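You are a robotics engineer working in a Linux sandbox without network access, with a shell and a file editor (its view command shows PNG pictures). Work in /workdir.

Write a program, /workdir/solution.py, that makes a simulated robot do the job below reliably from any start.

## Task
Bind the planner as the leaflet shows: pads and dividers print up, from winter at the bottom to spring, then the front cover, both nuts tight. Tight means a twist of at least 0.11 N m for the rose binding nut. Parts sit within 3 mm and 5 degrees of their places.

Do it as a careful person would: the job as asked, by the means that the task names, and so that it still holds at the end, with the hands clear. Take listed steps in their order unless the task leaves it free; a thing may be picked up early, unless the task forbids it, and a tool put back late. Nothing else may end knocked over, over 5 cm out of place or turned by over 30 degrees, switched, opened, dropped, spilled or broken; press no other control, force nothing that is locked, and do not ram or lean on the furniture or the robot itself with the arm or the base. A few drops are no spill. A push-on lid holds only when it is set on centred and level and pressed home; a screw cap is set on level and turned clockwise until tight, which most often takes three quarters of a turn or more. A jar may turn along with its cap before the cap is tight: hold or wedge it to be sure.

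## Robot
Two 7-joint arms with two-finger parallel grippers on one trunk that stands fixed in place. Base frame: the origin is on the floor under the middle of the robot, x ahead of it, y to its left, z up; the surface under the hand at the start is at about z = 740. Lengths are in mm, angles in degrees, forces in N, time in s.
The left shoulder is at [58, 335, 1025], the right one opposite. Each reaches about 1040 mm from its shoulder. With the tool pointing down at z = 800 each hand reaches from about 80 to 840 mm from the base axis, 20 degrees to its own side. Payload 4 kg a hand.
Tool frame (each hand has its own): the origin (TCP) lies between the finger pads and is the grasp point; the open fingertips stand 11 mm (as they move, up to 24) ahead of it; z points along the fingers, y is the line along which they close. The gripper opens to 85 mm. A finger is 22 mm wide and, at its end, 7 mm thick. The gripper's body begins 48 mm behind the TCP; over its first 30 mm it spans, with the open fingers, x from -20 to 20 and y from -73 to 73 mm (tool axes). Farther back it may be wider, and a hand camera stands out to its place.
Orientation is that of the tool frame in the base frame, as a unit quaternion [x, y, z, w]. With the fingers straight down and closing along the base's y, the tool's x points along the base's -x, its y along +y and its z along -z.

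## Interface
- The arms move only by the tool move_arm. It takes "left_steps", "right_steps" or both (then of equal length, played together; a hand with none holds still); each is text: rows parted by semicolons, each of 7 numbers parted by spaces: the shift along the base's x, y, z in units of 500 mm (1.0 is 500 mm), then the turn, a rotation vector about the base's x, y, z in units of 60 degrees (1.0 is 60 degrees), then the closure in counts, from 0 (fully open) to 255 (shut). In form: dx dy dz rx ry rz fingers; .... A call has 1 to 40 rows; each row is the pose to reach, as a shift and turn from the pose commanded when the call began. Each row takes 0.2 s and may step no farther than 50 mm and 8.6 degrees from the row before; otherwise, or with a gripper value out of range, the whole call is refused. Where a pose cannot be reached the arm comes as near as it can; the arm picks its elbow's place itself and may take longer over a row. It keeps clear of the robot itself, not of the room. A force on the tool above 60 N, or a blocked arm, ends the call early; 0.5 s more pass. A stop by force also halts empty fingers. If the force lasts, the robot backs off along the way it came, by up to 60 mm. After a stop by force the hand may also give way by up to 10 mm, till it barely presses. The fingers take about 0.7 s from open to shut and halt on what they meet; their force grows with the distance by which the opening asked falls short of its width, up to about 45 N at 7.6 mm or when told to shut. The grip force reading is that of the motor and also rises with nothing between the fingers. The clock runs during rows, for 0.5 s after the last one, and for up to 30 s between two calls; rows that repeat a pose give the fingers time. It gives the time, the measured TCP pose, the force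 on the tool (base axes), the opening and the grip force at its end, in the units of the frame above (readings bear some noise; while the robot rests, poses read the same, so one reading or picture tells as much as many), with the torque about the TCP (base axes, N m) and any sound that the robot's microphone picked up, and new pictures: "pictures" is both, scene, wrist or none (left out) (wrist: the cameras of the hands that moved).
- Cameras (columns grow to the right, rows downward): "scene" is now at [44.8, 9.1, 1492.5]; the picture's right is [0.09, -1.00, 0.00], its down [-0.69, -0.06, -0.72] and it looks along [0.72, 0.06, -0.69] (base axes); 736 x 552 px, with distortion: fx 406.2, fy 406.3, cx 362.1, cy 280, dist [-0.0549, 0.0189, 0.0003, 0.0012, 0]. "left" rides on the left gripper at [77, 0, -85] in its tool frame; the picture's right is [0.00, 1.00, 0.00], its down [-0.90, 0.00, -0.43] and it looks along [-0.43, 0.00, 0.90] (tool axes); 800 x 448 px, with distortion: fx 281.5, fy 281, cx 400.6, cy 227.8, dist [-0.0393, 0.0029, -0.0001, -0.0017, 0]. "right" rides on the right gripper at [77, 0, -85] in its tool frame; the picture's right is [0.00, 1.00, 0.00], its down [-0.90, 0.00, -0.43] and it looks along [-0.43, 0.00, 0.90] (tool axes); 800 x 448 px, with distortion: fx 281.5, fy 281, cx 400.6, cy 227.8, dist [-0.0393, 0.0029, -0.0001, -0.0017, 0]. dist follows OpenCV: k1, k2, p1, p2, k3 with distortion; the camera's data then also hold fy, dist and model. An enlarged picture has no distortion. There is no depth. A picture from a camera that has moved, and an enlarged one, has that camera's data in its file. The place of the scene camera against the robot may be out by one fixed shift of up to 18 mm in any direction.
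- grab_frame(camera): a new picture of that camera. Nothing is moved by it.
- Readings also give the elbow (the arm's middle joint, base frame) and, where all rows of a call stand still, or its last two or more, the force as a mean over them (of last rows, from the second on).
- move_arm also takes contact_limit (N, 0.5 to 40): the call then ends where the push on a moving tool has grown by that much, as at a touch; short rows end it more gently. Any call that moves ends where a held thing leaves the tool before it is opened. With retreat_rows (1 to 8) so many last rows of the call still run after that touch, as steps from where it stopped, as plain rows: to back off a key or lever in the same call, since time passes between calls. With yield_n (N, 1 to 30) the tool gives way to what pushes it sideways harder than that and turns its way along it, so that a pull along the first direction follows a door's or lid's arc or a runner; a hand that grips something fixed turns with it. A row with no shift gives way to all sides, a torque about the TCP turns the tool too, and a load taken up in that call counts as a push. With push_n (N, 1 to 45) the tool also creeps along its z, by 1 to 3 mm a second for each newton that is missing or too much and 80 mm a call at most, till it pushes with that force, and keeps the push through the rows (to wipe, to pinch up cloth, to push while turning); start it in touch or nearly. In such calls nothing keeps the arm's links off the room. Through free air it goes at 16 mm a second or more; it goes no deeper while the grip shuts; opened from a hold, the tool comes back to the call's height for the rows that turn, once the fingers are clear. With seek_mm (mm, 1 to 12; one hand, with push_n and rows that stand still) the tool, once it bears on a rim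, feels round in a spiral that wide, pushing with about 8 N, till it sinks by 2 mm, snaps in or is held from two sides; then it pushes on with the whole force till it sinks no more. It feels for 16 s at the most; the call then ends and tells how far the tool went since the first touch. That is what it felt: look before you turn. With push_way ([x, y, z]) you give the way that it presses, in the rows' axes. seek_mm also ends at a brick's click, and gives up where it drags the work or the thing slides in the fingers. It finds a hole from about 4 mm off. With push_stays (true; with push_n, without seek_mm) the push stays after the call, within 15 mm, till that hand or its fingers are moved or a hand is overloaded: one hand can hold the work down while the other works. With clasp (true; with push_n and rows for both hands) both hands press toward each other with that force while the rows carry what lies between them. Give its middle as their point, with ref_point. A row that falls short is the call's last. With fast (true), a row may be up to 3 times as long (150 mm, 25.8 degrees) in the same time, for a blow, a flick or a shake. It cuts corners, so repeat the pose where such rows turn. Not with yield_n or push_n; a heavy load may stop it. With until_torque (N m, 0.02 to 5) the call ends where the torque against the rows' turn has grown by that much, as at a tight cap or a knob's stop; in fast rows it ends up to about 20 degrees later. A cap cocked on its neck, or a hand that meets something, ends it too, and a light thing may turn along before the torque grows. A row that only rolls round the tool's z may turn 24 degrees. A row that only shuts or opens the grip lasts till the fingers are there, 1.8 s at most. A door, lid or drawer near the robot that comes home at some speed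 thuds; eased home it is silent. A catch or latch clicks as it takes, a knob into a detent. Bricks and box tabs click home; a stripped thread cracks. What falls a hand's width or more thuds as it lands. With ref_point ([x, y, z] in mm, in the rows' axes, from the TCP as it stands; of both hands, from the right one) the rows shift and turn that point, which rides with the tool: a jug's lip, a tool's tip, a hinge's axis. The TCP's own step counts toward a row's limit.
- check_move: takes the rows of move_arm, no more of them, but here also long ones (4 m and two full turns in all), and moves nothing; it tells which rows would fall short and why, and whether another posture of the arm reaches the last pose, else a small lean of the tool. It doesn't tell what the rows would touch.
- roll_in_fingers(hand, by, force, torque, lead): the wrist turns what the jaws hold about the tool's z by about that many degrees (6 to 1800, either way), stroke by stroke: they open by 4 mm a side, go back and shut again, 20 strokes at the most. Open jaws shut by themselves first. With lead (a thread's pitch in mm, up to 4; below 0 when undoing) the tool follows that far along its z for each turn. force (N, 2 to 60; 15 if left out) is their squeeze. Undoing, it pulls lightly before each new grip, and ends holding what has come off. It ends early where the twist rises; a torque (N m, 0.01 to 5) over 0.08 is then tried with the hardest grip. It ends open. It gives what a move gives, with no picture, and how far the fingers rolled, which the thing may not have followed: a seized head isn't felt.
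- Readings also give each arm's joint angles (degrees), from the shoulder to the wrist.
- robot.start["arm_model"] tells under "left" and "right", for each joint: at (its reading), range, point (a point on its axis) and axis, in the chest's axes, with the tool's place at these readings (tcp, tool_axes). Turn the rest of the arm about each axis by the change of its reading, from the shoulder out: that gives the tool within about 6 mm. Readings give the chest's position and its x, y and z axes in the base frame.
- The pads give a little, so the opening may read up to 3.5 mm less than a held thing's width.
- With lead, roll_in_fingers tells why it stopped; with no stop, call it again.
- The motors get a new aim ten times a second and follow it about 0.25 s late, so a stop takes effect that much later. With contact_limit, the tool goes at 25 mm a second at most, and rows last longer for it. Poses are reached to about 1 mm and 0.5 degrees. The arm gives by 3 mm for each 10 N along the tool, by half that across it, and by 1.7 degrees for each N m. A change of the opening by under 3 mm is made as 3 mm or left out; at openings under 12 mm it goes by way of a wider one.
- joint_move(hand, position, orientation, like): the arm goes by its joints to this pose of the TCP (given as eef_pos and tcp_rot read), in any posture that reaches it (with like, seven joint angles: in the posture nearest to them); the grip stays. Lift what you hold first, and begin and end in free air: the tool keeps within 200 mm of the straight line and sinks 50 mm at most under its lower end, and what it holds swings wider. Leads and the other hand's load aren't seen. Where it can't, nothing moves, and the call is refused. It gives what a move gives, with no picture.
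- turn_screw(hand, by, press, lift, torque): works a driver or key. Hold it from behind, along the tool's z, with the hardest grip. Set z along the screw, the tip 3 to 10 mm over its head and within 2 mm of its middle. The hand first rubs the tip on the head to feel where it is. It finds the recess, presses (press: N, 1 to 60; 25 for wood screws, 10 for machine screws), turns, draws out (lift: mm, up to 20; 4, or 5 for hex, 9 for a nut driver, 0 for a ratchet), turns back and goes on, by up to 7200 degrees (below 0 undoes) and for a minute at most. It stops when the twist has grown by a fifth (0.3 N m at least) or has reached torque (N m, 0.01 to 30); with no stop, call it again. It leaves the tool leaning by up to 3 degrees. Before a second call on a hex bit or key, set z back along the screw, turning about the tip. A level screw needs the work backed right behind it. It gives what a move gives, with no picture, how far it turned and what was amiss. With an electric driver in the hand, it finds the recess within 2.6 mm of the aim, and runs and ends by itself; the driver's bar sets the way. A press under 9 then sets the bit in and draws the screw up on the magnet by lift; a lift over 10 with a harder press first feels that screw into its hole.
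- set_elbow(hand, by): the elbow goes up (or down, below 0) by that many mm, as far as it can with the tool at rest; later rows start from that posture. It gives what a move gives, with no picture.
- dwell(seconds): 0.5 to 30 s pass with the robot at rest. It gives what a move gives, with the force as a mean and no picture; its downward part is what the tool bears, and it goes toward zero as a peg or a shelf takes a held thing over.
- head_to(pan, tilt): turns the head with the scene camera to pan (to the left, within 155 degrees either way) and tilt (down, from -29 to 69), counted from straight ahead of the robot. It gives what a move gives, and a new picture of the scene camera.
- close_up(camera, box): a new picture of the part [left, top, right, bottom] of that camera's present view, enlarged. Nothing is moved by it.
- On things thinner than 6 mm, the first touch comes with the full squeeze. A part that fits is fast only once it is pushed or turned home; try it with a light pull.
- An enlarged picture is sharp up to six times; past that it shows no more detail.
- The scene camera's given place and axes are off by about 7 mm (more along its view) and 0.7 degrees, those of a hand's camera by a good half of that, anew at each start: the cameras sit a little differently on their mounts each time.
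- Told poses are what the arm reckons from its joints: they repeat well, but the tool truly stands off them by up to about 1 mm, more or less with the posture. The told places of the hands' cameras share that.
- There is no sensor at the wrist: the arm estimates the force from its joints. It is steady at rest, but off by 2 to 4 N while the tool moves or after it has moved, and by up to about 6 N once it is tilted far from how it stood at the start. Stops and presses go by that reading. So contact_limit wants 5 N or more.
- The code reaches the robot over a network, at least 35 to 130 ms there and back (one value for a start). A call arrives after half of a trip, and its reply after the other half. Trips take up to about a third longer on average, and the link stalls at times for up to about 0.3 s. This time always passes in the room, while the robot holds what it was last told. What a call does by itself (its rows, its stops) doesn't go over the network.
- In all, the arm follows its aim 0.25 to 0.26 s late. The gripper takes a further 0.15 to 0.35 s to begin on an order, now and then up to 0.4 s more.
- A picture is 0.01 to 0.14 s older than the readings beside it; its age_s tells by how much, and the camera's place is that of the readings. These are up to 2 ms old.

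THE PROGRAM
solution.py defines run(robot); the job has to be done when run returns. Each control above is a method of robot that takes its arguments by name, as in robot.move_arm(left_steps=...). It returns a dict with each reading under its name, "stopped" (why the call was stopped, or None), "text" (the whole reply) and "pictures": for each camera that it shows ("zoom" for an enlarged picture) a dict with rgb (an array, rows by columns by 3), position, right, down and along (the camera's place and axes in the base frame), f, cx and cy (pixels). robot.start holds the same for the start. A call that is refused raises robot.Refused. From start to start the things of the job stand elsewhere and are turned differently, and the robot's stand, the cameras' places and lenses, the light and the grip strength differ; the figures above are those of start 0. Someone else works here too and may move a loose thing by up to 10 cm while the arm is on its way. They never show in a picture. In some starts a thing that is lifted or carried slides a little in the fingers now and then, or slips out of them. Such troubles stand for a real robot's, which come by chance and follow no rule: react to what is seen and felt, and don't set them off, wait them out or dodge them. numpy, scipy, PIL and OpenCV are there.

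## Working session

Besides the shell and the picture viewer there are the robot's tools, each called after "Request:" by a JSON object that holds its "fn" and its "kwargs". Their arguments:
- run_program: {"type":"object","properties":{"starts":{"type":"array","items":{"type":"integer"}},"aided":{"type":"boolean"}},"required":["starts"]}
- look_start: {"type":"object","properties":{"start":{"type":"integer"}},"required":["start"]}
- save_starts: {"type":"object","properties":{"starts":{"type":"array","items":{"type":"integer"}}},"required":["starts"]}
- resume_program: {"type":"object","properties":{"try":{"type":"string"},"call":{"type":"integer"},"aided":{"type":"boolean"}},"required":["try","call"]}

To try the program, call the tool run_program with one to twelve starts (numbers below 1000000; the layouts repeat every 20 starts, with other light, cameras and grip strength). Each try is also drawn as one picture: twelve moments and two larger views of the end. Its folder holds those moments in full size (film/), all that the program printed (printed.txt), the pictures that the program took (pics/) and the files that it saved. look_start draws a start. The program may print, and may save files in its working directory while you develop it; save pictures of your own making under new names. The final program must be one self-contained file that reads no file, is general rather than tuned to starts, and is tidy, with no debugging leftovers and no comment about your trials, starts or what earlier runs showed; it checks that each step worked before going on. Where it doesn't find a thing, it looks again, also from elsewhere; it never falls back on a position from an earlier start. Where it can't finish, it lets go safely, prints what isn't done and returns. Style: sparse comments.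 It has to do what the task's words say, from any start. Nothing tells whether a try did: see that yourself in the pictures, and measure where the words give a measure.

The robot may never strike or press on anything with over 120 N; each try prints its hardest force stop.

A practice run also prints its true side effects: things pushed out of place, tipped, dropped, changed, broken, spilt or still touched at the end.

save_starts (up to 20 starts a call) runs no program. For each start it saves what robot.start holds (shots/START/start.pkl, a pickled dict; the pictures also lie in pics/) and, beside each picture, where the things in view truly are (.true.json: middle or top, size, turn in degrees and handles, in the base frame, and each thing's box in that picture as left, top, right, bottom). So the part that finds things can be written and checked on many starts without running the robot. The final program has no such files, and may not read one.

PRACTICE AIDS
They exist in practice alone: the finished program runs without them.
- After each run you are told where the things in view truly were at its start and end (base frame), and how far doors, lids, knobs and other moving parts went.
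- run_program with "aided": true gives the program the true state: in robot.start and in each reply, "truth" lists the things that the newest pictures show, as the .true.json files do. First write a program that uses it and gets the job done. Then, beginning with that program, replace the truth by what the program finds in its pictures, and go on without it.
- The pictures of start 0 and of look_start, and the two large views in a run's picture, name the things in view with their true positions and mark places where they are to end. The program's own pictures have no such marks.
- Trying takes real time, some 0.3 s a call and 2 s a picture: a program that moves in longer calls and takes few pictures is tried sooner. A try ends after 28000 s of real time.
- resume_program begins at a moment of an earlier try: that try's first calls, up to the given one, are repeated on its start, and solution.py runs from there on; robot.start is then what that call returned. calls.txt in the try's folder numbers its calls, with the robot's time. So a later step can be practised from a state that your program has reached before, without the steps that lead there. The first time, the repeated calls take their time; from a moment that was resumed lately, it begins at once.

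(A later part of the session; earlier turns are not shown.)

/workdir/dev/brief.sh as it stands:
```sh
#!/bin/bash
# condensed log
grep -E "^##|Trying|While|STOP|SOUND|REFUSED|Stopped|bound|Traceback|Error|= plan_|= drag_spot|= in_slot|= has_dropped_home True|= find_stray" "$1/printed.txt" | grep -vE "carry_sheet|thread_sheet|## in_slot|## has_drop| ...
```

Request:
{"fn": "run_program", "kwargs": {"starts": [32,33,34,35,36,37,38,39,51,43,46,47]}}

```text
start 32: the program ran to its end; ended at 1388 s after 630 calls; force stops 0; side effects: none; picture: runs/031_start32/film.png
truly, at the start (base frame, mm): blue page pad middle [757.0, -281.0, 800.0], turned -3.0 degrees; blue tab divider middle [689.0, 331.0, 807.0], turned -157.0 degrees; orange page pad middle [761.0, -201.0, 800.0], turned -3.0 degrees; orange tab divider middle [737.0, 221.0, 807.0], turned -157.0 degrees; yellow page pad middle [755.0, -321.0, 800.0], turned -3.0 degrees; yellow tab divider middle [674.0, 368.0, 807.0], turned -157.0 degrees; green page pad middle [759.0, -241.0, 800.0], turned -3.0 degrees; green tab divider middle [721.0, 258.0, 807.0], turned -157.0 degrees; planner front cover middle [705.0, 295.0, 804.0], turned -157.0 degrees; rose binding nut middle [600.0, 141.0, 746.0], turned -86.0 degrees; rose binding nut middle [619.0, -149.0, 746.0], turned 23.0 degrees; pad rack middle [758.0, -261.0, 771.0], turned -93.0 degrees; planner back cover middle [765.0, 20.0, 796.0], turned -90.0 degrees
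truly, at the end (base frame, mm): blue page pad middle [765.0, 20.0, 780.0], turned -91.0 degrees; blue tab divider middle [757.0, 20.0, 784.0], turned -91.0 degrees; orange page pad middle [764.0, 20.0, 787.0], turned -90.0 degrees; orange tab divider middle [759.0, 19.0, 791.0], turned -90.0 degrees; yellow page pad middle [764.0, 20.0, 794.0], turned -90.0 degrees; yellow tab divider middle [758.0, 20.0, 798.0], turned -90.0 degrees; green page pad middle [764.0, 20.0, 801.0], turned -90.0 degrees; green tab divider middle [757.0, 20.0, 805.0], turned -90.0 degrees; planner front cover middle [764.0, 20.0, 807.0], turned -90.0 degrees; rose binding nut middle [806.0, 60.0, 815.0], turned -68.0 degrees; rose binding nut middle [806.0, -20.0, 815.0], turned 48.0 degrees; tab rack middle [705.0, 295.0, 771.0], turned -67.0 degrees; pad rack middle [758.0, -261.0, 771.0], turned -93.0 degrees; planner back cover middle [765.0, 20.0, 796.0], turned -90.0 degrees; teal earbud case middle [605.0, 610.0, 752.0], turned -20.0 degrees; orange battery case middle [700.0, 620.0, 750.0], turned -10.0 degrees

start 33: the program ran to its end; ended at 1189 s after 491 calls; force stops 0; side effects: none; picture: runs/031_start33/film.png
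truly, at the start (base frame, mm): blue page pad middle [729.0, -278.0, 800.0], turned 29.0 degrees; blue tab divider middle [751.0, 326.0, 807.0], turned 155.0 degrees; orange page pad middle [690.0, -208.0, 800.0], turned 29.0 degrees; orange tab divider middle [701.0, 217.0, 807.0], turned 155.0 degrees; yellow page pad middle [748.0, -313.0, 800.0], turned 29.0 degrees; yellow tab divider middle [768.0, 362.0, 807.0], turned 155.0 degrees; green page pad middle [710.0, -243.0, 800.0], turned 29.0 degrees; green tab divider middle [718.0, 253.0, 807.0], turned 155.0 degrees; planner front cover middle [735.0, 289.0, 804.0], turned 155.0 degrees; rose binding nut middle [660.0, -43.0, 746.0], turned 157.0 degrees; rose binding nut middle [619.0, 30.0, 746.0], turned 117.0 degrees; pad rack middle [719.0, -260.0, 771.0], turned -61.0 degrees; teal earbud case middle [605.0, 560.0, 752.0], turned -20.0 degrees; pink travel mouse middle [620.0, 645.0, 755.0], turned -4.0 degrees; orange battery case middle [700.0, 570.0, 750.0], turned -10.0 degrees
truly, at the end (base frame, mm): blue page pad middle [765.0, -30.0, 780.0], turned -91.0 degrees; blue tab divider middle [758.0, -30.0, 784.0], turned -91.0 degrees; orange page pad middle [765.0, -30.0, 787.0], turned -91.0 degrees; orange tab divider middle [759.0, -30.0, 791.0], turned -90.0 degrees; yellow page pad middle [765.0, -30.0, 794.0], turned -90.0 degrees; yellow tab divider middle [758.0, -30.0, 798.0], turned -90.0 degrees; green page pad middle [765.0, -30.0, 801.0], turned -90.0 degrees; green tab divider middle [758.0, -30.0, 805.0], turned -90.0 degrees; planner front cover middle [765.0, -30.0, 807.0], turned -90.0 degrees; rose binding nut middle [806.0, -71.0, 815.0], turned 142.0 degrees; rose binding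 nut middle [806.0, 9.0, 815.0], turned 106.0 degrees; pad rack middle [719.0, -260.0, 771.0], turned -61.0 degrees; tab rack middle [735.0, 290.0, 771.0], turned -115.0 degrees; teal earbud case middle [605.0, 560.0, 752.0], turned -20.0 degrees; planner back cover middle [765.0, -30.0, 796.0], turned -90.0 degrees; orange battery case middle [700.0, 570.0, 750.0], turned -10.0 degrees

start 34: the program ran to its end; ended at 1053 s after 543 calls; force stops 0; side effects: none; picture: runs/031_start34/film.png
truly, at the start (base frame, mm): blue page pad middle [706.0, -198.0, 800.0], turned -34.0 degrees; blue tab divider middle [680.0, 398.0, 807.0], turned 169.0 degrees; orange page pad middle [751.0, -132.0, 800.0], turned -34.0 degrees; orange tab divider middle [657.0, 280.0, 807.0], turned 169.0 degrees; yellow page pad middle [683.0, -231.0, 800.0], turned -34.0 degrees; yellow tab divider middle [688.0, 437.0, 807.0], turned 169.0 degrees; green page pad middle [728.0, -165.0, 800.0], turned -34.0 degrees; green tab divider middle [664.0, 319.0, 807.0], turned 169.0 degrees; planner front cover middle [672.0, 358.0, 804.0], turned 169.0 degrees; rose binding nut middle [640.0, 144.0, 746.0], turned -101.0 degrees; rose binding nut middle [614.0, 71.0, 746.0], turned -127.0 degrees; tab rack middle [672.0, 358.0, 771.0], turned -101.0 degrees; planner back cover middle [765.0, 70.0, 796.0], turned -90.0 degrees
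truly, at the end (base frame, mm): blue page pad middle [764.0, 70.0, 780.0], turned -91.0 degrees; blue tab divider middle [758.0, 70.0, 784.0], turned -91.0 degrees; orange page pad middle [764.0, 70.0, 787.0], turned -91.0 degrees; orange tab divider middle [758.0, 70.0, 791.0], turned -90.0 degrees; yellow page pad middle [764.0, 70.0, 794.0], turned -90.0 degrees; yellow tab divider middle [758.0, 71.0, 798.0], turned -91.0 degrees; green page pad middle [764.0, 70.0, 801.0], turned -90.0 degrees; green tab divider middle [757.0, 70.0, 805.0], turned -90.0 degrees; planner front cover middle [765.0, 71.0, 807.0], turned -90.0 degrees; rose binding nut middle [806.0, 109.0, 815.0], turned -81.0 degrees; rose binding nut middle [592.0, -15.0, 752.0], turned 1.0 degrees; tab rack middle [672.0, 358.0, 771.0], turned -101.0 degrees; pad rack middle [717.0, -181.0, 771.0], turned -124.0 degrees; planner back cover middle [765.0, 70.0, 796.0], turned -90.0 degrees

start 35: the program ran to its end; ended at 1123 s after 488 calls; force stops 0; side effects: none; picture: runs/031_start35/film.png
truly, at the start (base frame, mm): blue page pad middle [673.0, -293.0, 800.0], turned -21.0 degrees; blue tab divider middle [697.0, 361.0, 807.0], turned -157.0 degrees; orange page pad middle [702.0, -218.0, 800.0], turned -21.0 degrees; orange tab divider middle [744.0, 251.0, 807.0], turned -157.0 degrees; yellow page pad middle [659.0, -330.0, 800.0], turned -21.0 degrees; yellow tab divider middle [681.0, 398.0, 807.0], turned -157.0 degrees; green page pad middle [688.0, -256.0, 800.0], turned -21.0 degrees; green tab divider middle [728.0, 288.0, 807.0], turned -157.0 degrees; planner front cover middle [712.0, 324.0, 804.0], turned -157.0 degrees; rose binding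 nut middle [642.0, 92.0, 746.0], turned -69.0 degrees; rose binding nut middle [584.0, 42.0, 746.0], turned -72.0 degrees; teal earbud case middle [605.0, 610.0, 752.0], turned -20.0 degrees; pink travel mouse middle [620.0, 695.0, 755.0], turned -4.0 degrees; orange battery case middle [700.0, 620.0, 750.0], turned -10.0 degrees; grey action camera middle [732.0, 704.0, 761.0], turned 5.0 degrees; pad rack middle [681.0, -274.0, 771.0], turned -111.0 degrees
truly, at the end (base frame, mm): blue page pad middle [765.0, 19.0, 780.0], turned -90.0 degrees; blue tab divider middle [758.0, 19.0, 784.0], turned -90.0 degrees; orange page pad middle [765.0, 19.0, 787.0], turned -90.0 degrees; orange tab divider middle [759.0, 19.0, 791.0], turned -90.0 degrees; yellow page pad middle [766.0, 20.0, 794.0], turned -90.0 degrees; yellow tab divider middle [759.0, 19.0, 798.0], turned -90.0 degrees; green page pad middle [766.0, 20.0, 801.0], turned -90.0 degrees; green tab divider middle [758.0, 20.0, 805.0], turned -90.0 degrees; planner front cover middle [765.0, 20.0, 807.0], turned -90.0 degrees; rose binding nut middle [806.0, 60.0, 815.0], turned -50.0 degrees; rose binding nut middle [806.0, -20.0, 815.0], turned -63.0 degrees; pad rack middle [681.0, -274.0, 771.0], turned -111.0 degrees; tab rack middle [712.0, 324.0, 771.0], turned -67.0 degrees; planner back cover middle [765.0, 20.0, 796.0], turned -90.0 degrees; teal earbud case middle [605.0, 610.0, 752.0], turned -20.0 degrees; orange battery case middle [700.0, 620.0, 750.0], turned -10.0 degrees

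start 36: the program ran to its end; ended at 1188 s after 495 calls; force stops 0; side effects: none; picture: runs/031_start36/film.png
truly, at the start (base frame, mm): blue page pad middle [744.0, -366.0, 800.0], turned -27.0 degrees; blue tab divider middle [730.0, 252.0, 807.0], turned 153.0 degrees; orange page pad middle [780.0, -295.0, 800.0], turned -27.0 degrees; orange tab divider middle [675.0, 146.0, 807.0], turned 153.0 degrees; yellow page pad middle [726.0, -402.0, 800.0], turned -27.0 degrees; yellow tab divider middle [748.0, 288.0, 807.0], turned 153.0 degrees; green page pad middle [762.0, -331.0, 800.0], turned -27.0 degrees; green tab divider middle [693.0, 181.0, 807.0], turned 153.0 degrees; planner front cover middle [712.0, 217.0, 804.0], turned 153.0 degrees; rose binding nut middle [658.0, -64.0, 746.0], turned -10.0 degrees; rose binding nut middle [622.0, -19.0, 746.0], turned 96.0 degrees; teal earbud case middle [605.0, 510.0, 752.0], turned -20.0 degrees; pink travel mouse middle [620.0, 595.0, 755.0], turned -4.0 degrees; orange battery case middle [700.0, 520.0, 750.0], turned -10.0 degrees; grey action camera middle [732.0, 604.0, 761.0], turned 5.0 degrees; pad rack middle [753.0, -348.0, 771.0], turned -117.0 degrees
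truly, at the end (base frame, mm): blue page pad middle [765.0, -80.0, 780.0], turned -90.0 degrees; blue tab divider middle [758.0, -80.0, 784.0], turned -90.0 degrees; orange page pad middle [765.0, -80.0, 787.0], turned -90.0 degrees; orange tab divider middle [758.0, -80.0, 791.0], turned -90.0 degrees; yellow page pad middle [764.0, -80.0, 794.0], turned -90.0 degrees; yellow tab divider middle [757.0, -80.0, 798.0], turned -90.0 degrees; green page pad middle [764.0, -80.0, 801.0], turned -90.0 degrees; green tab divider middle [757.0, -80.0, 805.0], turned -90.0 degrees; planner front cover middle [764.0, -80.0, 807.0], turned -90.0 degrees; rose binding nut middle [806.0, -121.0, 815.0], turned -24.0 degrees; rose binding nut middle [806.0, -41.0, 815.0], turned 104.0 degrees; tab rack middle [712.0, 217.0, 771.0], turned -117.0 degrees; pad rack middle [753.0, -348.0, 771.0], turned -117.0 degrees; teal earbud case middle [605.0, 510.0, 752.0], turned -20.0 degrees; planner back cover middle [765.0, -80.0, 796.0], turned -90.0 degrees; orange battery case middle [700.0, 520.0, 750.0], turned -10.0 degrees

start 37: the program ran to its end; ended at 1125 s after 477 calls; force stops 0; side effects: none; picture: runs/031_start37/film.png
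truly, at the start (base frame, mm): blue page pad middle [704.0, -269.0, 800.0], turned -21.0 degrees; blue tab divider middle [753.0, 387.0, 807.0], turned 178.0 degrees; orange page pad middle [732.0, -194.0, 800.0], turned -21.0 degrees; orange tab divider middle [749.0, 267.0, 807.0], turned 178.0 degrees; yellow page pad middle [690.0, -306.0, 800.0], turned -21.0 degrees; yellow tab divider middle [754.0, 427.0, 807.0], turned 178.0 degrees; green page pad middle [718.0, -231.0, 800.0], turned -21.0 degrees; green tab divider middle [750.0, 307.0, 807.0], turned 178.0 degrees; planner front cover middle [752.0, 347.0, 804.0], turned 178.0 degrees; rose binding nut middle [671.0, 70.0, 746.0], turned -118.0 degrees; rose binding nut middle [598.0, -9.0, 746.0], turned -29.0 degrees; pad rack middle [711.0, -250.0, 771.0], turned -111.0 degrees; planner back cover middle [765.0, 20.0, 796.0], turned -90.0 degrees
truly, at the end (base frame, mm): blue page pad middle [765.0, 21.0, 780.0], turned -90.0 degrees; blue tab divider middle [758.0, 20.0, 784.0], turned -90.0 degrees; orange page pad middle [765.0, 20.0, 787.0], turned -90.0 degrees; orange tab divider middle [759.0, 20.0, 791.0], turned -90.0 degrees; yellow page pad middle [765.0, 20.0, 794.0], turned -90.0 degrees; yellow tab divider middle [759.0, 20.0, 798.0], turned -90.0 degrees; green page pad middle [766.0, 20.0, 801.0], turned -90.0 degrees; green tab divider middle [758.0, 20.0, 805.0], turned -90.0 degrees; planner front cover middle [765.0, 20.0, 807.0], turned -90.0 degrees; rose binding nut middle [806.0, 59.0, 815.0], turned -106.0 degrees; rose binding nut middle [806.0, -21.0, 815.0], turned -20.0 degrees; pad rack middle [711.0, -250.0, 771.0], turned -111.0 degrees; tab rack middle [752.0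, 347.0, 771.0], turned -92.0 degrees; planner back cover middle [765.0, 20.0, 796.0], turned -90.0 degrees; teal earbud case middle [605.0, 610.0, 752.0], turned -20.0 degrees; orange battery case middle [700.0, 620.0, 750.0], turned -10.0 degrees

start 38: the program ran to its end; ended at 1179 s after 509 calls; force stops 0; side effects: none; picture: runs/031_start38/film.png
truly, at the start (base frame, mm): blue page pad middle [728.0, -247.0, 800.0], turned 25.0 degrees; blue tab divider middle [679.0, 327.0, 807.0], turned -156.0 degrees; orange page pad middle [695.0, -174.0, 800.0], turned 25.0 degrees; orange tab divider middle [729.0, 217.0, 807.0], turned -156.0 degrees; yellow page pad middle [745.0, -283.0, 800.0], turned 25.0 degrees; yellow tab divider middle [663.0, 363.0, 807.0], turned -156.0 degrees; green page pad middle [712.0, -210.0, 800.0], turned 25.0 degrees; green tab divider middle [712.0, 254.0, 807.0], turned -156.0 degrees; planner front cover middle [696.0, 290.0, 804.0], turned -156.0 degrees; rose binding nut middle [622.0, 83.0, 746.0], turned -158.0 degrees; rose binding nut middle [598.0, -10.0, 746.0], turned -68.0 degrees; teal earbud case middle [605.0, 610.0, 752.0], turned -20.0 degrees; pad rack middle [720.0, -228.0, 771.0], turned -65.0 degrees; pink travel mouse middle [620.0, 695.0, 755.0], turned -4.0 degrees; orange battery case middle [700.0, 620.0, 750.0], turned -10.0 degrees; grey action camera middle [732.0, 704.0, 761.0], turned 5.0 degrees
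truly, at the end (base frame, mm): blue page pad middle [765.0, 19.0, 780.0], turned -90.0 degrees; blue tab divider middle [757.0, 20.0, 784.0], turned -90.0 degrees; orange page pad middle [764.0, 20.0, 787.0], turned -90.0 degrees; orange tab divider middle [759.0, 20.0, 791.0], turned -90.0 degrees; yellow page pad middle [765.0, 20.0, 794.0], turned -90.0 degrees; yellow tab divider middle [758.0, 20.0, 798.0], turned -90.0 degrees; green page pad middle [764.0, 20.0, 801.0], turned -90.0 degrees; green tab divider middle [757.0, 20.0, 805.0], turned -90.0 degrees; planner front cover middle [765.0, 19.0, 807.0], turned -90.0 degrees; rose binding nut middle [806.0, 60.0, 815.0], turned -137.0 degrees; rose binding nut middle [806.0, -20.0, 815.0], turned -63.0 degrees; tab rack middle [696.0, 290.0, 771.0], turned -66.0 degrees; pad rack middle [720.0, -228.0, 771.0], turned -65.0 degrees; planner back cover middle [765.0, 20.0, 796.0], turned -90.0 degrees; teal earbud case middle [605.0, 610.0, 752.0], turned -20.0 degrees; orange battery case middle [700.0, 620.0, 750.0], turned -10.0 degrees

start 39: the program ran to its end; ended at 1280 s after 539 calls; force stops 0; side effects: none; picture: runs/031_start39/film.png
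truly, at the start (base frame, mm): blue page pad middle [727.0, -187.0, 800.0], turned 13.0 degrees; blue tab divider middle [745.0, 412.0, 807.0], turned 168.0 degrees; orange page pad middle [708.0, -109.0, 800.0], turned 13.0 degrees; orange tab divider middle [719.0, 295.0, 807.0], turned 168.0 degrees; yellow page pad middle [736.0, -225.0, 800.0], turned 13.0 degrees; yellow tab divider middle [753.0, 451.0, 807.0], turned 168.0 degrees; green page pad middle [718.0, -148.0, 800.0], turned 13.0 degrees; green tab divider middle [728.0, 334.0, 807.0], turned 168.0 degrees; planner front cover middle [736.0, 373.0, 804.0], turned 168.0 degrees; rose binding nut middle [733.0, 142.0, 746.0], turned -15.0 degrees; rose binding nut middle [622.0, 10.0, 746.0], turned 121.0 degrees
truly, at the end (base frame, mm): blue page pad middle [814.0, 70.0, 780.0], turned -91.0 degrees; blue tab divider middle [808.0, 69.0, 784.0], turned -90.0 degrees; orange page pad middle [815.0, 69.0, 787.0], turned -90.0 degrees; orange tab divider middle [807.0, 70.0, 791.0], turned -91.0 degrees; yellow page pad middle [815.0, 71.0, 794.0], turned -91.0 degrees; yellow tab divider middle [807.0, 70.0, 798.0], turned -90.0 degrees; green page pad middle [814.0, 70.0, 801.0], turned -90.0 degrees; green tab divider middle [807.0, 70.0, 805.0], turned -90.0 degrees; planner front cover middle [815.0, 69.0, 807.0], turned -90.0 degrees; rose binding nut middle [856.0, 110.0, 815.0], turned -30.0 degrees; rose binding nut middle [856.0, 30.0, 815.0], turned 110.0 degrees; tab rack middle [736.0, 373.0, 771.0], turned -102.0 degrees; pad rack middle [722.0, -167.0, 771.0], turned -77.0 degrees; planner back cover middle [815.0, 70.0, 796.0], turned -90.0 degrees

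start 51: the program ran to its end; ended at 1066 s after 530 calls; force stops 0; side effects: none; picture: runs/031_start51/film.png
truly, at the start (base frame, mm): blue page pad middle [699.0, -307.0, 800.0], turned 0.0 degrees; blue tab divider middle [688.0, 277.0, 807.0], turned -152.0 degrees; orange page pad middle [699.0, -227.0, 800.0], turned 0.0 degrees; orange tab divider middle [745.0, 171.0, 807.0], turned -152.0 degrees; yellow page pad middle [699.0, -347.0, 800.0], turned 0.0 degrees; yellow tab divider middle [670.0, 312.0, 807.0], turned -152.0 degrees; green page pad middle [699.0, -267.0, 800.0], turned 0.0 degrees; green tab divider middle [726.0, 206.0, 807.0], turned -152.0 degrees; planner front cover middle [707.0, 241.0, 804.0], turned -152.0 degrees; rose binding nut middle [699.0, 66.0, 746.0], turned -8.0 degrees; rose binding nut middle [675.0, -93.0, 746.0], turned -44.0 degrees; teal earbud case middle [655.0, 560.0, 752.0], turned -20.0 degrees; pink travel mouse middle [670.0, 645.0, 755.0], turned -4.0 degrees; pad rack middle [699.0, -287.0, 771.0], turned -90.0 degrees; orange battery case middle [750.0, 570.0, 750.0], turned -10.0 degrees; grey action camera middle [782.0, 654.0, 761.0], turned 5.0 degrees
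truly, at the end (base frame, mm): blue page pad middle [815.0, -30.0, 780.0], turned -90.0 degrees; blue tab divider middle [808.0, -30.0, 784.0], turned -90.0 degrees; orange page pad middle [815.0, -30.0, 787.0], turned -90.0 degrees; orange tab divider middle [809.0, -31.0, 791.0], turned -89.0 degrees; yellow page pad middle [815.0, -30.0, 794.0], turned -90.0 degrees; yellow tab divider middle [809.0, -30.0, 798.0], turned -90.0 degrees; green page pad middle [815.0, -30.0, 801.0], turned -90.0 degrees; green tab divider middle [808.0, -30.0, 805.0], turned -90.0 degrees; planner front cover middle [815.0, -30.0, 807.0], turned -90.0 degrees; rose binding nut middle [857.0, 9.0, 815.0], turned -35.0 degrees; rose binding nut middle [677.0, -91.0, 746.0], turned -43.0 degrees; pad rack middle [699.0, -287.0, 771.0], turned -90.0 degrees; tab rack middle [707.0, 241.0, 771.0], turned -62.0 degrees; teal earbud case middle [655.0, 560.0, 752.0], turned -20.0 degrees; planner back cover middle [815.0, -31.0, 796.0], turned -90.0 degrees; orange battery case middle [750.0, 570.0, 750.0], turned -10.0 degrees

start 43: the program ran to its end; ended at 1197 s after 491 calls; force stops 0; side effects: none; picture: runs/031_start43/film.png
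truly, at the start (base frame, mm): blue page pad middle [724.0, -276.0, 800.0], turned -24.0 degrees; blue tab divider middle [675.0, 271.0, 807.0], turned -174.0 degrees; orange page pad middle [756.0, -202.0, 800.0], turned -24.0 degrees; orange tab divider middle [689.0, 152.0, 807.0], turned -174.0 degrees; yellow page pad middle [708.0, -312.0, 800.0], turned -24.0 degrees; yellow tab divider middle [671.0, 311.0, 807.0], turned -174.0 degrees; green page pad middle [740.0, -239.0, 800.0], turned -24.0 degrees; green tab divider middle [684.0, 192.0, 807.0], turned -174.0 degrees; planner front cover middle [680.0, 232.0, 804.0], turned -174.0 degrees; rose binding nut middle [720.0, 42.0, 746.0], turned 147.0 degrees; rose binding nut middle [682.0, -13.0, 746.0], turned -23.0 degrees; teal earbud case middle [655.0, 560.0, 752.0], turned -20.0 degrees; pink travel mouse middle [670.0, 645.0, 755.0], turned -4.0 degrees; orange battery case middle [750.0, 570.0, 750.0], turned -10.0 degrees
truly, at the end (base frame, mm): blue page pad middle [814.0, -31.0, 780.0], turned -90.0 degrees; blue tab divider middle [807.0, -30.0, 784.0], turned -90.0 degrees; orange page pad middle [814.0, -30.0, 787.0], turned -90.0 degrees; orange tab divider middle [808.0, -30.0, 791.0], turned -90.0 degrees; yellow page pad middle [814.0, -30.0, 794.0], turned -90.0 degrees; yellow tab divider middle [808.0, -30.0, 798.0], turned -90.0 degrees; green page pad middle [814.0, -30.0, 801.0], turned -90.0 degrees; green tab divider middle [807.0, -30.0, 805.0], turned -90.0 degrees; planner front cover middle [815.0, -30.0, 807.0], turned -90.0 degrees; rose binding nut middle [856.0, 9.0, 815.0], turned 119.0 degrees; rose binding nut middle [856.0, -71.0, 815.0], turned -30.0 degrees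; tab rack middle [680.0, 232.0, 771.0], turned -84.0 degrees; pad rack middle [732.0, -257.0, 771.0], turned -114.0 degrees; teal earbud case middle [655.0, 560.0, 752.0], turned -20.0 degrees; planner back cover middle [815.0, -30.0, 796.0], turned -90.0 degrees; orange battery case middle [750.0, 570.0, 750.0], turned -10.0 degrees

start 46: the program ran to its end; ended at 1128 s after 484 calls; force stops 0; side effects: none; picture: runs/031_start46/film.png
truly, at the start (base frame, mm): blue page pad middle [714.0, -349.0, 800.0], turned -24.0 degrees; blue tab divider middle [726.0, 299.0, 807.0], turned -179.0 degrees; orange page pad middle [747.0, -276.0, 800.0], turned -24.0 degrees; orange tab divider middle [728.0, 179.0, 807.0], turned -179.0 degrees; yellow page pad middle [698.0, -386.0, 800.0], turned -24.0 degrees; yellow tab divider middle [726.0, 339.0, 807.0], turned -179.0 degrees; green page pad middle [730.0, -313.0, 800.0], turned -24.0 degrees; green tab divider middle [727.0, 219.0, 807.0], turned -179.0 degrees; planner front cover middle [727.0, 259.0, 804.0], turned -179.0 degrees; rose binding nut middle [705.0, 102.0, 746.0], turned 117.0 degrees; rose binding nut middle [613.0, -51.0, 746.0], turned -94.0 degrees; pad rack middle [722.0, -331.0, 771.0], turned -114.0 degrees; tab rack middle [727.0, 259.0, 771.0], turned -89.0 degrees; planner back cover middle [815.0, -30.0, 796.0], turned -90.0 degrees
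truly, at the end (base frame, mm): blue page pad middle [815.0, -31.0, 780.0], turned -91.0 degrees; blue tab divider middle [808.0, -31.0, 784.0], turned -91.0 degrees; orange page pad middle [815.0, -31.0, 787.0], turned -91.0 degrees; orange tab divider middle [809.0, -31.0, 791.0], turned -90.0 degrees; yellow page pad middle [815.0, -31.0, 794.0], turned -91.0 degrees; yellow tab divider middle [808.0, -30.0, 798.0], turned -91.0 degrees; green page pad middle [815.0, -31.0, 801.0], turned -91.0 degrees; green tab divider middle [808.0, -30.0, 805.0], turned -91.0 degrees; planner front cover middle [815.0, -30.0, 807.0], turned -91.0 degrees; rose binding nut middle [856.0, 9.0, 815.0], turned 90.0 degrees; rose binding nut middle [856.0, -71.0, 815.0], turned -86.0 degrees; tab rack middle [727.0, 259.0, 771.0], turned -89.0 degrees; pad rack middle [722.0, -331.0, 771.0], turned -114.0 degrees; teal earbud case middle [655.0, 560.0, 752.0], turned -20.0 degrees; planner back cover middle [815.0, -30.0, 796.0], turned -90.0 degrees; orange battery case middle [750.0, 570.0, 750.0], turned -10.0 degrees

start 47: the program ran to its end; ended at 1219 s after 519 calls; force stops 0; side effects: none; picture: runs/031_start47/film.png
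truly, at the start (base frame, mm): blue page pad middle [741.0, -351.0, 800.0], turned 7.0 degrees; blue tab divider middle [678.0, 247.0, 807.0], turned -180.0 degrees; orange page pad middle [731.0, -271.0, 800.0], turned 7.0 degrees; orange tab divider middle [678.0, 127.0, 807.0], turned -180.0 degrees; yellow page pad middle [745.0, -390.0, 800.0], turned 7.0 degrees; yellow tab divider middle [678.0, 287.0, 807.0], turned -180.0 degrees; green page pad middle [736.0, -311.0, 800.0], turned 7.0 degrees; green tab divider middle [678.0, 167.0, 807.0], turned -180.0 degrees; planner front cover middle [678.0, 207.0, 804.0], turned -180.0 degrees; rose binding nut middle [641.0, 66.0, 746.0], turned -98.0 degrees; rose binding nut middle [733.0, -157.0, 746.0], turned 179.0 degrees; pad rack middle [738.0, -331.0, 771.0], turned -83.0 degrees
truly, at the end (base frame, mm): blue page pad middle [815.0, -31.0, 780.0], turned -90.0 degrees; blue tab divider middle [808.0, -31.0, 784.0], turned -90.0 degrees; orange page pad middle [815.0, -31.0, 787.0], turned -90.0 degrees; orange tab divider middle [808.0, -30.0, 791.0], turned -91.0 degrees; yellow page pad middle [815.0, -30.0, 794.0], turned -91.0 degrees; yellow tab divider middle [808.0, -30.0, 798.0], turned -91.0 degrees; green page pad middle [815.0, -30.0, 801.0], turned -91.0 degrees; green tab divider middle [808.0, -30.0, 805.0], turned -91.0 degrees; planner front cover middle [815.0, -30.0, 807.0], turned -91.0 degrees; rose binding nut middle [856.0, 9.0, 815.0], turned -124.0 degrees; rose binding nut middle [856.0, -71.0, 815.0], turned -171.0 degrees; tab rack middle [678.0, 207.0, 771.0], turned -90.0 degrees; pad rack middle [738.0, -331.0, 771.0], turned -83.0 degrees; teal earbud case middle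 [655.0, 560.0, 752.0], turned -20.0 degrees; planner back cover middle [815.0, -30.0, 796.0], turned -90.0 degrees; orange battery case middle [750.0, 570.0, 750.0], turned -10.0 degrees
```

```bash
cd /workdir; for s in 32 33 35 36 37 38 39 43 46 47; do echo "== $s"; grep -E "Trying|While|STOP|SOUND|Stopped|bound" runs/031_start$s/printed.txt | grep -v "as much as" | cut -c1-160; done; for s in 34 51; do echo "==== $s"; dev/brief.sh runs/031_start$s 170 | awk '/mount_nut \(right/{c++} c>=1' | head -48; done
```

```text
== 32
 64 t=117.9 move l p[608.3  18.9 971.8] e194 q[ 27  47  -6  49   4  82 -56] F[-0.8 -2.6 -0.5] T[ 0.33 -0.26  0.2 ] w0.0 g18 STOP stopped in row 13 (left hand): 
   SOUND heard: thud
Trying again: the left hand did not arrive (stopped in row 13 (left hand): the held thing left the tool; the commanded pose is now the measured one)
Trying again: the right hand did not arrive (out of reach)
The planner is bound.
== 33
The planner is bound.
== 35
The planner is bound.
== 36
The planner is bound.
== 37
The planner is bound.
== 38
364 t=762.5 move r p[594.7 -12.5 853. ] e-213 q[ 28  38  -3 101   6  11  -5] F[0.5 1.6 0.2] T[-0.16  0.03 -0.21] w0.0 g20 STOP stopped in row 5 (right hand): th
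Trying again: the right hand did not arrive (stopped in row 5 (right hand): the held thing left the tool; the commanded pose is now the measured one)
The planner is bound.
== 39
The planner is bound.
== 43
The planner is bound.
== 46
The planner is bound.
== 47
Trying again: the fingers did not close on the left nut
The planner is bound.
==== 34
## mount_nut (right)
## inspect_nut (right, [614.5 72. 740. ])
## pick_nut (right, [613.7 71.14 740. ], (54.01, 35, 36.16, 2.50))
373 t=752.7 move r p[608.3 66.9 857.7] e-189 q[ 31 42 -8 94 28 10 -26] F[ 0.5 -1. -0.4] w0.0 g28 STOP stopped in row 5 (right hand): the held thing left the tool; the com
Trying again: the right hand did not arrive (stopped in row 5 (right hand): the held thing left the tool; the commanded pose is now the measured one)
## mount_nut (right)
## inspect_nut (right, [598. 82.5 740. ])
## rearrange_nut (right, Nut(foot=([597.52, 82.88, 740. ]), bore=([0., 0., 1.])))
## free_spot (right, -24)
## pick_nut (right, [597.52 82.88 740. ], (73.01, 50, 37.76, 2.50))
## inspect_nut (right, [590.42 -20.24 740. ])
400 t=793.2 move r p[579.9 -98. 844.9] e-425 q[-17 46 -44 109 47 9 2] F[-0.2 -1.9 0.1] w85.1 g0 STOP stopped in row 5 (right hand): the arm was blocked (upper arm on some
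Trying again: the right hand did not arrive (stopped in row 5 (right hand): the arm was blocked (upper arm on something outside); the commanded pose is now the measured o
## mount_nut (right)
## inspect_nut (right, [592. -16.5 740. ])
414 t=818.9 move r p[581.6 -91.2 845. ] e-426 q[-17 47 -46 108 51 10 -2] F[ 0.6 -2.5 2. ] w85.1 g0 STOP stopped in row 5 (right hand): the arm was blocked (upper arm on s
Trying again: the right hand did not arrive (stopped in row 5 (right hand): the arm was blocked (upper arm on something outside); the commanded pose is now the measured o
## mount_nut (right)
## inspect_nut (right, [592. -16.5 740. ])
428 t=843.6 move r p[580.8 -92.1 845. ] e-426 q[-17 47 -46 108 50 11 -1] F[ 1.2 -2.9 0.4] w85.1 g0 STOP stopped in row 5 (right hand): the arm was blocked (upper arm on s
Trying again: the right hand did not arrive (stopped in row 5 (right hand): the arm was blocked (upper arm on something outside); the commanded pose is now the measured o
## mount_nut (right)
## inspect_nut (right, [592. -16.5 740. ])
442 t=867.9 move r p[581.4 -92.7 845. ] e-425 q[-17 47 -46 108 52 10 -5] F[ 1.3 -2.6 0.2] w85.1 g0 STOP stopped in row 5 (right hand): the arm was blocked (upper arm on s
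Trying again: the right hand did not arrive (stopped in row 5 (right hand): the arm was blocked (upper arm on something outside); the commanded pose is now the measured o
## mount_nut (right)
## inspect_nut (right, [592. -16.5 740. ])
456 t=892.1 move r p[ 584.9 -106.7 845.2] e-438 q[-19 47 -46 108 46 10 5] F[ 2. -0.8 0.1] w85.1 g0 STOP stopped in row 5 (right hand): the arm was blocked (upper arm on s
Trying again: the right hand did not arrive (stopped in row 5 (right hand): the arm was blocked (upper arm on something outside); the commanded pose is now the measured o
## mount_nut (right)
## inspect_nut (right, [592. -16.5 740. ])
470 t=918.8 move r p[581.4 -90.3 847.1] e-425 q[-17 47 -46 109 52 10 -4] F[ 0.6 -2.3 0.8] w84.7 g0 STOP stopped in row 5 (right hand): the arm was blocked (upper arm on s
Trying again: the right hand did not arrive (stopped in row 5 (right hand): the arm was blocked (upper arm on something outside); the commanded pose is now the measured o
## mount_nut (right)
## inspect_nut (right, [592. -16.5 740. ])
484 t=943.2 move r p[581.4 -92.7 845.9] e-425 q[-17 47 -46 108 51 10 -3] F[ 0.8 -2.5 1.1] w84.7 g0 STOP stopped in row 5 (right hand): the arm was blocked (upper arm on s
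Trying again: the right hand did not arrive (stopped in row 5 (right hand): the arm was blocked (upper arm on something outside); the commanded pose is now the measured o
## mount_nut (right)
## inspect_nut (right, [592. -16.5 740. ])
498 t=967.7 move r p[580.6 -91.2 846.7] e-425 q[-17 47 -46 108 52 11 -4] F[ 1.3 -2.3 0.6] w85.1 g0 STOP stopped in row 5 (right hand): the arm was blocked (upper arm on s
Trying again: the right hand did not arrive (stopped in row 5 (right hand): the arm was blocked (upper arm on something outside); the commanded pose is now the measured o
## mount_nut (right)
## inspect_nut (right, [592. -16.5 740. ])
512 t=991.9 move r p[ 581.1 -105.4 845. ] e-438 q[-19 47 -47 109 52 10 -3] F[ 0.9 -1.1 0.4] w84.7 g0 STOP stopped in row 5 (right hand): the arm was blocked (upper arm on
Trying again: the right hand did not arrive (stopped in row 5 (right hand): the arm was blocked (upper arm on something outside); the commanded pose is now the measured o
## mount_nut (right)
## inspect_nut (right, [592. -16.5 740. ])
526 t=1016.3 move r p[580.6 -92.3 844.6] e-425 q[-17 47 -45 109 53 10 -5] F[ 0.3 -1.8 0.3] w85.1 g0 STOP stopped in row 5 (right hand): the arm was blocked (upper arm on 
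==== 51
```

```bash
cd /workdir; dev/brief.sh runs/031_start51 200 | tail -32; awk '/## mount_nut \(left/{c++} c>=1' runs/031_start51/printed.txt | sed -E 's/  +/ /g' | cut -c1-170 | sed -n '14,70p'
```

```text
Trying again: row 2 steps farther than a row can; nothing moved
## tighten_nut (left, [855.03 9.78 817. ])
REFUSED move_arm row 2 steps farther than a row can; nothing moved
Trying again: row 2 steps farther than a row can; nothing moved
## tighten_nut (left, [855.03 9.78 817. ])
REFUSED move_arm row 2 steps farther than a row can; nothing moved
Trying again: row 2 steps farther than a row can; nothing moved
## tighten_nut (left, [855.03 9.78 817. ])
REFUSED move_arm row 2 steps farther than a row can; nothing moved
Trying again: row 2 steps farther than a row can; nothing moved
## tighten_nut (left, [855.03 9.78 817. ])
REFUSED move_arm row 2 steps farther than a row can; nothing moved
Trying again: row 2 steps farther than a row can; nothing moved
## tighten_nut (left, [855.03 9.78 817. ])
REFUSED move_arm row 2 steps farther than a row can; nothing moved
Trying again: row 2 steps farther than a row can; nothing moved
## tighten_nut (left, [855.03 9.78 817. ])
REFUSED move_arm row 2 steps farther than a row can; nothing moved
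Trying again: row 2 steps farther than a row can; nothing moved
## tighten_nut (left, [855.03 9.78 817. ])
REFUSED move_arm row 2 steps farther than a row can; nothing moved
Trying again: row 2 steps farther than a row can; nothing moved
## tighten_nut (left, [855.03 9.78 817. ])
REFUSED move_arm row 2 steps farther than a row can; nothing moved
Trying again: row 2 steps farther than a row can; nothing moved
## tighten_nut (left, [855.03 9.78 817. ])
REFUSED move_arm row 2 steps farther than a row can; nothing moved
Trying again: row 2 steps farther than a row can; nothing moved
## tighten_nut (left, [855.03 9.78 817. ])
REFUSED move_arm row 2 steps farther than a row can; nothing moved
Trying again: row 2 steps farther than a row can; nothing moved
Stopped: row 2 steps farther than a row can; nothing moved. Not done: left nut, right nut.
 = shows_bore False
 = inspect_nut Nut(foot=array([695.75, 75.05, 740. ]), bore=array([-0., -0., -1.]))
## pick_nut (left, [695.75 75.05 740. ], (9.81, 45, 17.82, 2.50))
410 t=727.0 move l p[685.3 71.5 788.1] e-2 q[ 63 63 44 90 4 12 -69] F[-0.2 -0.5 1.9] T[ 0.1 0.18 -0.11] w33.9 g0 
411 t=728.6 move l p[685. 71.4 765.9] e-9 q[ 63 66 44 90 4 11 -70] F[-0.3 -0.9 0.2] T[0. 0.26 0.21] w33.9 g0 
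412 t=729.8 move l p[684.8 71.3 765.9] e-12 q[ 63 66 45 90 3 11 -70] F[-0.2 -0.6 1.4] T[-0.02 0.2 0.31] w22.7 g37 
413 t=731.4 move l p[684.3 71.5 857.9] e25 q[ 63 55 44 90 9 19 -67] F[ 2.2 -0.6 0.9] T[-0.01 0.42 -0.08] w22.7 g37 
414 t=734.0 move l p[824. -2.1 849.3] e43 q[ 47 72 38 41 4 46 -64] F[-1.9 -1.4 1.1] T[ 0.01 0.17 -0.04] w22.7 g37 
415 pic close_up left
 = find_nut_face [835. 1.85 834.55]
 = find_tip [855.03 9.78 817. ]
416 t=735.6 move l p[844.1 5.6 847.2] e55 q[ 44 74 37 35 4 48 -62] F[1.5 0.3 0.5] T[-0.11 0.09 -0.04] w22.7 g37 
417 t=736.6 move l p[844.5 6. 847. ] e58 q[ 43 74 36 35 4 49 -62] F[ 0.7 -1.7 0.4] T[ 0.09 -0.01 0.08] w22.7 g37 
418 t=738.5 move l p[844.6 6.3 841.1] e57 q[ 43 74 36 35 4 48 -62] F[-1.7 -0.7 0.4] T[ 0.11 -0.4 -0.02] w22.7 g36 
419 pic close_up left
 = find_nut_face [855.43 9.49 826.5 ]
 = mount_nut [855.03 9.78 817. ]
## tighten_nut (left, [855.03 9.78 817. ])
420 t=741.5 move l p[850.2 20.2 840.8] e359 q[ -3 83 -68 32 34 52 51] F[ 1.1 -0.2 2.4] T[ 0.4 -0.13 0.05] w22.4 g37 
421 t=745.2 move l p[844.4 6. 840.6] e51 q[ 44 75 39 36 2 48 -62] F[-0.5 -0.1 0.7] T[-0.03 0.01 -0.01] w33.6 g0 
422 pic close_up left
 = find_nut_face [855.39 8.52 826.14]
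 = nut_level 814.14
423 t=749.3 move l p[850.2 21.1 839.8] e351 q[ -2 80 -55 32 19 49 56] F[0.2 2. 3.6] T[ 0.27 -0.1 0.03] w22.4 g37 
424 t=753.0 move l p[843.8 5.4 840. ] e42 q[ 46 76 47 35 -10 49 -58] F[-0.3 0.7 1.6] T[-0.08 0.1 -0.18] w34.6 g0 
425 t=756.9 move l p[850.2 20.5 840.3] e339 q[ 0 78 -45 32 6 50 61] F[ 1.7 -0.4 -0.9] T[-0.12 0.03 0.11] w22.4 g37 
426 t=760.5 move l p[844.5 7.4 839.5] e39 q[ 46 76 49 36 -12 48 -56] F[ 0.8 -0.7 0. ] T[ 0.06 -0.05 0.1 ] w33.6 g0 
427 t=764.4 move l p[850.2 20.7 839.5] e341 q[ 0 79 -47 32 9 50 60] F[ 1.7 1.9 -0.3] T[-0.11 0.12 -0.06] w22.7 g37 
428 t=768.2 move l p[844.2 4.6 840. ] e42 q[ 46 76 47 35 -9 49 -58] F[ 1.6 0.3 -1.4] T[ 0.11 0.07 -0.01] w33.6 g0 
429 t=772.2 move l p[850.5 20.5 839.4] e341 q[ 0 79 -48 32 9 50 59] F[ 3.9 -0.8 -1. ] T[-0.13 -0.08 0.1 ] w22.7 g37 
430 t=775.9 move l p[844. 6.5 838.8] e41 q[ 46 76 47 36 -9 48 -57] F[-0.4 -0.8 0.2] T[ 0.02 0.03 -0.21] w33.9 g0 
431 pic close_up left
 = find_nut_face [855.04 8.58 825.71]
 = nut_level 813.71
432 t=779.9 move l p[850.3 20.7 839.9] e340 q[ 0 78 -46 32 8 50 60] F[1.1 1.7 1.2] T[ 0.32 -0.12 0.13] w22.7 g36 
433 t=783.5 move l p[844.4 5.6 839.8] e41 q[ 46 76 48 36 -10 48 -57] F[-1.1 -1.2 0.9] T[0.28 0.06 0.08] w33.6 g0 
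434 t=787.4 move l p[850.4 20.2 839.4] e340 q[ 0 79 -47 32 8 50 60] F[ 2.5 -2. 0.9] T[0.09 0.18 0.09] w22.4 g37 
435 t=791.1 move l p[844.2 6. 839.6] e40 q[ 46 76 48 36 -10 48 -57] F[ 0.2 -1.7 0.8] T[ 0.23 0.12 -0.01] w34.6 g0 
436 t=794.9 move l p[850.4 20.4 839.1] e339 q[ 0 78 -46 32 8 50 59] F[1.4 2. 0.6] T[-0.21 0.04 -0.08] w22.4 g37 
437 t=798.5 move l p[844.4 5.4 839.4] e41 q[ 46 76 48 35 -10 49 -57] F[ 1.7 1.1 -0.4] T[-0.07 0.07 -0.12] w34.6 g0 
438 t=802.6 move l p[850.1 20.5 838.8] e341 q[ -1 78 -45 33 6 49 60] F[ 3.7 -2.4 -1. ] T[-0.08 -0.07 0.03] w22.7 g37 
439 t=806.5 move l p[844. 6.8 838. ] e41 q[ 46 76 47 36 -9 47 -57] F[ 0.3 -1.3 -0.7] T[ 0.18 -0.08 0.01] w33.6 g0 
440 pic close_up left
 = find_nut_face [855.36 8.27 824.8 ]
 = nut_level 812.80
441 t=810.3 move l p[850.2 21.1 839.3] e340 q[ 0 78 -45 33 6 49 60] F[-1.3 2.5 2.8] T[ 0.08 -0.28 0.32] w22.7 g37 
442 t=814.1 move l p[843.8 5.1 839. ] e38 q[ 46 77 50 35 -12 49 -57] F[ 0.9 -1.1 -1.1] T[ 0.15 -0.03 0.22] w33.9 g0 
443 t=817.9 move l p[850.6 19.9 838.2] e341 q[ 0 79 -48 31 10 50 59] F[-0.8 0.3 1.2] T[ 0.14 -0.1 0.28] w22.7 g37 
444 t=821.5 move l p[844.5 5.9 837.9] e41 q[ 46 76 47 36 -9 48 -58] F[ 0.4 -2.3 -0.3] T[0.29 0.13 0.21] w33.6 g0 
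445 t=825.3 move l p[850.6 20.2 838.8] e342 q[ -1 79 -47 32 9 49 59] F[ 4.6 -0.5 1.7] T[ 0.1 0.05 -0.19] w22.4 g37 
446 t=829.3 move l p[844.3 6.2 838.2] e41 q[ 46 76 47 36 -9 48 -57] F[ 0.5 -0.7 0.7] T[0.12 0.38 0.19] w34.6 g0 
447 t=833.2 move l p[850.4 20.6 838.2] e343 q[ -1 79 -48 32 10 49 59] F[ 2.9 -1.3 2.4] T[0.34 0.23 0.18] w22.4 g37 
448 t=836.8 move l p[844.3 5.6 837.9] e41 q[ 46 76 47 35 -9 48 -58] F[ 1.4 -2.2 -0.1] T[0.27 0.07 0.18] w34.6 g0 
449 pic close_up left
 = find_nut_face [855.09 8.68 823.47]
 = nut_level 811.47
450 t=840.9 move l p[850.4 20.5 837.5] e341 q[ 0 78 -46 32 8 49 60] F[ 2.3 -2.2 -0.1] T[ 0.28 -0.03 0.23] w22.7 g37 
```

```bash
cd /workdir; grep -B22 -A6 "did not close on the left nut" runs/031_start47/printed.txt | sed -E 's/  +/ /g' | cut -c1-170; echo; grep -B12 -A12 "out of reach" runs/031_start32/printed.txt | sed -E 's/  +/ /g' | cut -c1-170
```

```text
467 t=1063.6 move r p[851.8 -78.4 836.7] e-349 q[ -2 75 -39 33 8 53 55] F[-2. -0.5 -2.1] T[ 0.33 -0.32 -0.33] w33.6 g0 
468 t=1067.2 move r p[847.3 -67.2 836.8] e-96 q[ 36 72 31 34 1 53 -56] F[-4.1 4. -1.4] T[-0.34 -0.39 -0.12] w22.8 g37 
469 t=1070.8 move r p[851.2 -78.5 835.9] e-348 q[ -2 75 -39 33 7 53 55] F[-0.7 0.3 0.6] T[-0.05 0.03 -0.21] w34.0 g0 
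470 t=1074.5 move r p[848.2 -67.7 836.9] e-95 q[ 37 72 32 35 1 52 -56] F[-3.5 1.8 -2.2] T[-0.09 -0.6 0.18] w22.8 g37 
471 t=1078.1 move r p[851.7 -79.1 836.5] e-346 q[ -1 75 -38 32 7 53 55] F[ 0.3 -0.4 -2.3] T[ 0.29 -0.04 -0.07] w34.0 g0 
472 pic close_up right
 = find_nut_face [855.99 -71.34 820.71]
 = nut_level 808.71
473 t=1079.3 move r p[851.2 -78.5 881.8] e-340 q[ 0 72 -38 29 7 58 53] F[ 0. 0.8 -2.1] T[ 0.11 -0.1 -0.21] w34.0 g0 
474 t=1081.2 move r p[804.3 -94.3 959.6] e-375 q[ -6 60 -39 45 5 56 50] F[-1.5 -1. 1.4] T[ 0.02 -0.16 -0.24] w34.0 g0 
475 t=1085.0 join r p[ 590. -279.9 1010.1] e-339 q[ -1 33 -11 69 6 79 -10] F[-0.1 0.9 -1.4] T[-0.09 0.06 -0.09] w34.0 g0 
## tighten_nut (left, [855.8 10.46 817. ])
476 t=1088.2 move l p[845.1 6.3 855.2] e86 q[ 38 72 16 33 28 52 -70] F[-2.1 -0.9 -1.2] T[ 0.27 -0.36 -0.11] w34.4 g0 
477 pic close_up left
 = find_nut_face [856.37 10.54 821.15]
 = nut_level 809.15
478 t=1089.6 move l p[845. 6.5 835.9] e83 q[ 38 73 16 34 28 50 -71] F[-0.2 -1.6 0.4] T[0.21 0. 0.13] w34.4 g0 
479 t=1093.8 move l p[851.6 27.9 845.4] e369 q[ -4 84 -76 32 44 53 48] F[-7.4 7.5 11.6] T[ 0.12 0.26 -0.15] w0.0 g26 
480 t=1098.5 move l p[845.6 6.4 836. ] e65 q[ 42 74 29 35 13 48 -66] F[-0.4 -0.2 -0.5] T[-0.06 -0.06 -0.07] w34.0 g0 
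481 pic close_up left
 = find_nut_face [856.58 10.74 820.94]
 = nut_level 808.94
Trying again: the fingers did not close on the left nut
## clear_hands ()
482 t=1099.9 move l p[797.7 26.9 959.3] e79 q[ 46 57 29 50 15 49 -62] F[ 0.1 -0.4 -1.7] T[-0.02 -0.09 -0.01] w34.0 g0 
483 t=1103.3 join l p[ 589.8 280.4 1010.1] e336 q[ 0 33 -10 69 6 79 -10] F[ 0. -1.6 0.8] T[ 0.19 -0.09 0.03] w34.0 g0 
## tighten_nut (left, [855.8 10.46 817. ])
484 t=1106.5 move l p[845.4 6.5 855.8] e84 q[ 39 72 18 34 26 51 -68] F[-0.6 -0.4 -1.1] T[-0.03 -0.22 -0.07] w34.0 g0 
485 pic close_up left

113 t=215.1 move r p[ 591.2 -80.8 1021.5] e-286 q[ 11 37 -30 63 21 77 43] F[1.1 1.3 0.1] T[-0.06 0.02 0.11] w34.0 g0 
114 t=216.2 move r p[ 591.7 -30.7 1022.9] e-268 q[ 15 40 -34 59 24 78 59] F[-1.4 0.9 1. ] T[-0.05 -0.21 0.04] w34.0 g0 
115 t=217.4 move r p[ 592.7 19.9 1027.5] e-243 q[ 19 44 -37 52 28 81 76] F[-0.8 0.5 0.6] T[-0.1 -0.21 0.13] w34.0 g0 
116 t=218.6 move r p[ 592.1 20.1 1008.1] e-320 q[ 4 36 -50 85 45 46 57] F[-0.6 1.8 1.1] T[-0.23 -0.07 0.2 ] w34.0 g0 
117 t=220.8 move r p[593.2 19.3 989.2] e-332 q[ 2 33 -47 108 106 24 -6] F[-1. 1.4 0.5] T[-0.19 -0.29 -0.17] w34.0 g0 
118 t=222.5 move r p[593.4 19.9 969.1] e-377 q[ -6 54 -62 124 157 60 -36] F[-0.9 1.9 -1.4] T[ 0.05 -0.42 -0.07] w34.0 g0 
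119 t=224.7 set_ r p[593.3 19.8 968.7] e-266 q[ 16 38 -24 125 171 51 -71] F[-1.7 0.3 -0.4] T[ 0.16 -0.29 0.11] w34.0 g0 
120 t=226.2 move r p[593.7 20.1 959.9] e-349 q[ -2 61 -52 127 175 76 -46] F[-0.9 1.1 0.7] T[-0.18 -0.18 -0.07] w34.0 g0 
121 t=227.1 move r p[593.5 19.7 958.8] e-377 q[ -6 66 -60 127 175 77 -37] F[-1.7 0.8 -0.8] T[-0.06 -0.37 -0.23] w34.0 g0 
122 t=228.1 set_ r p[593.5 19.3 959.7] e-374 q[ -5 66 -59 127 175 77 -38] F[-0.8 -1.1 -0.9] T[ 0.09 -0.39 0.18] w34.0 g0 
123 t=229.1 move r p[592.4 18.7 958.3] e-405 q[ -9 74 -69 127 175 79 -25] F[-1.7 0.2 -0.9] T[ 0.01 -0.39 -0.09] w34.0 g0 
124 t=230.2 move r p[590.9 18.2 957.5] e-429 q[-12 85 -79 128 175 80 -10] F[ 0.6 1.2 -1.1] T[ 0.03 -0.22 0.11] w34.0 g0 
Trying again: the right hand did not arrive (out of reach)
## clear_hands ()
125 t=231.4 set_ r p[590.9 17.9 957.2] e-418 q[-11 79 -72 128 175 79 -19] F[-0.1 1.6 -0.6] T[-0.03 -0.38 -0.08] w34.0 g0 
126 t=232.9 move r p[558.1 -4. 963.9] e-425 q[-12 78 -73 135 175 85 -20] F[-1.4 2.2 0.5] T[-0.23 0. -0.32] w34.0 g0 
127 t=242.2 join r p[ 590.2 -280.3 1009.8] e-340 q[ -1 33 -11 69 6 79 -10] F[-0.5 0. -0.7] T[ 0.05 -0.04 0.09] w34.0 g0 
## bind (winter divider)
## in_slot (-, winter divider)
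128 t=244.1 move l p[616.8 298.4 989.5] e295 q[ 15 22 4 96 22 40 -49] F[-1.3 -2.5 -0.9] T[ 0.42 -0.36 0.33] w85.2 g0 
129 pic close_up left
 = find_edge (0.01, [677.69 327.1 853. ], 23.00)
130 t=247.1 join l p[ 590.1 280.2 1009.9] e336 q[ 0 32 -10 69 5 79 -9] F[ 1. -2.3 -0.2] T[ 0.48 -0.02 0.16] w85.2 g0 
 = in_slot False
131 t=249.5 move l p[ 542.8 18.7 1009.1] e226 q[ 38 24 -6 89 28 49 -58] F[-0.2 -1.8 -0.8] T[ 0.37 -0.3 0.51] w85.2 g0 
```

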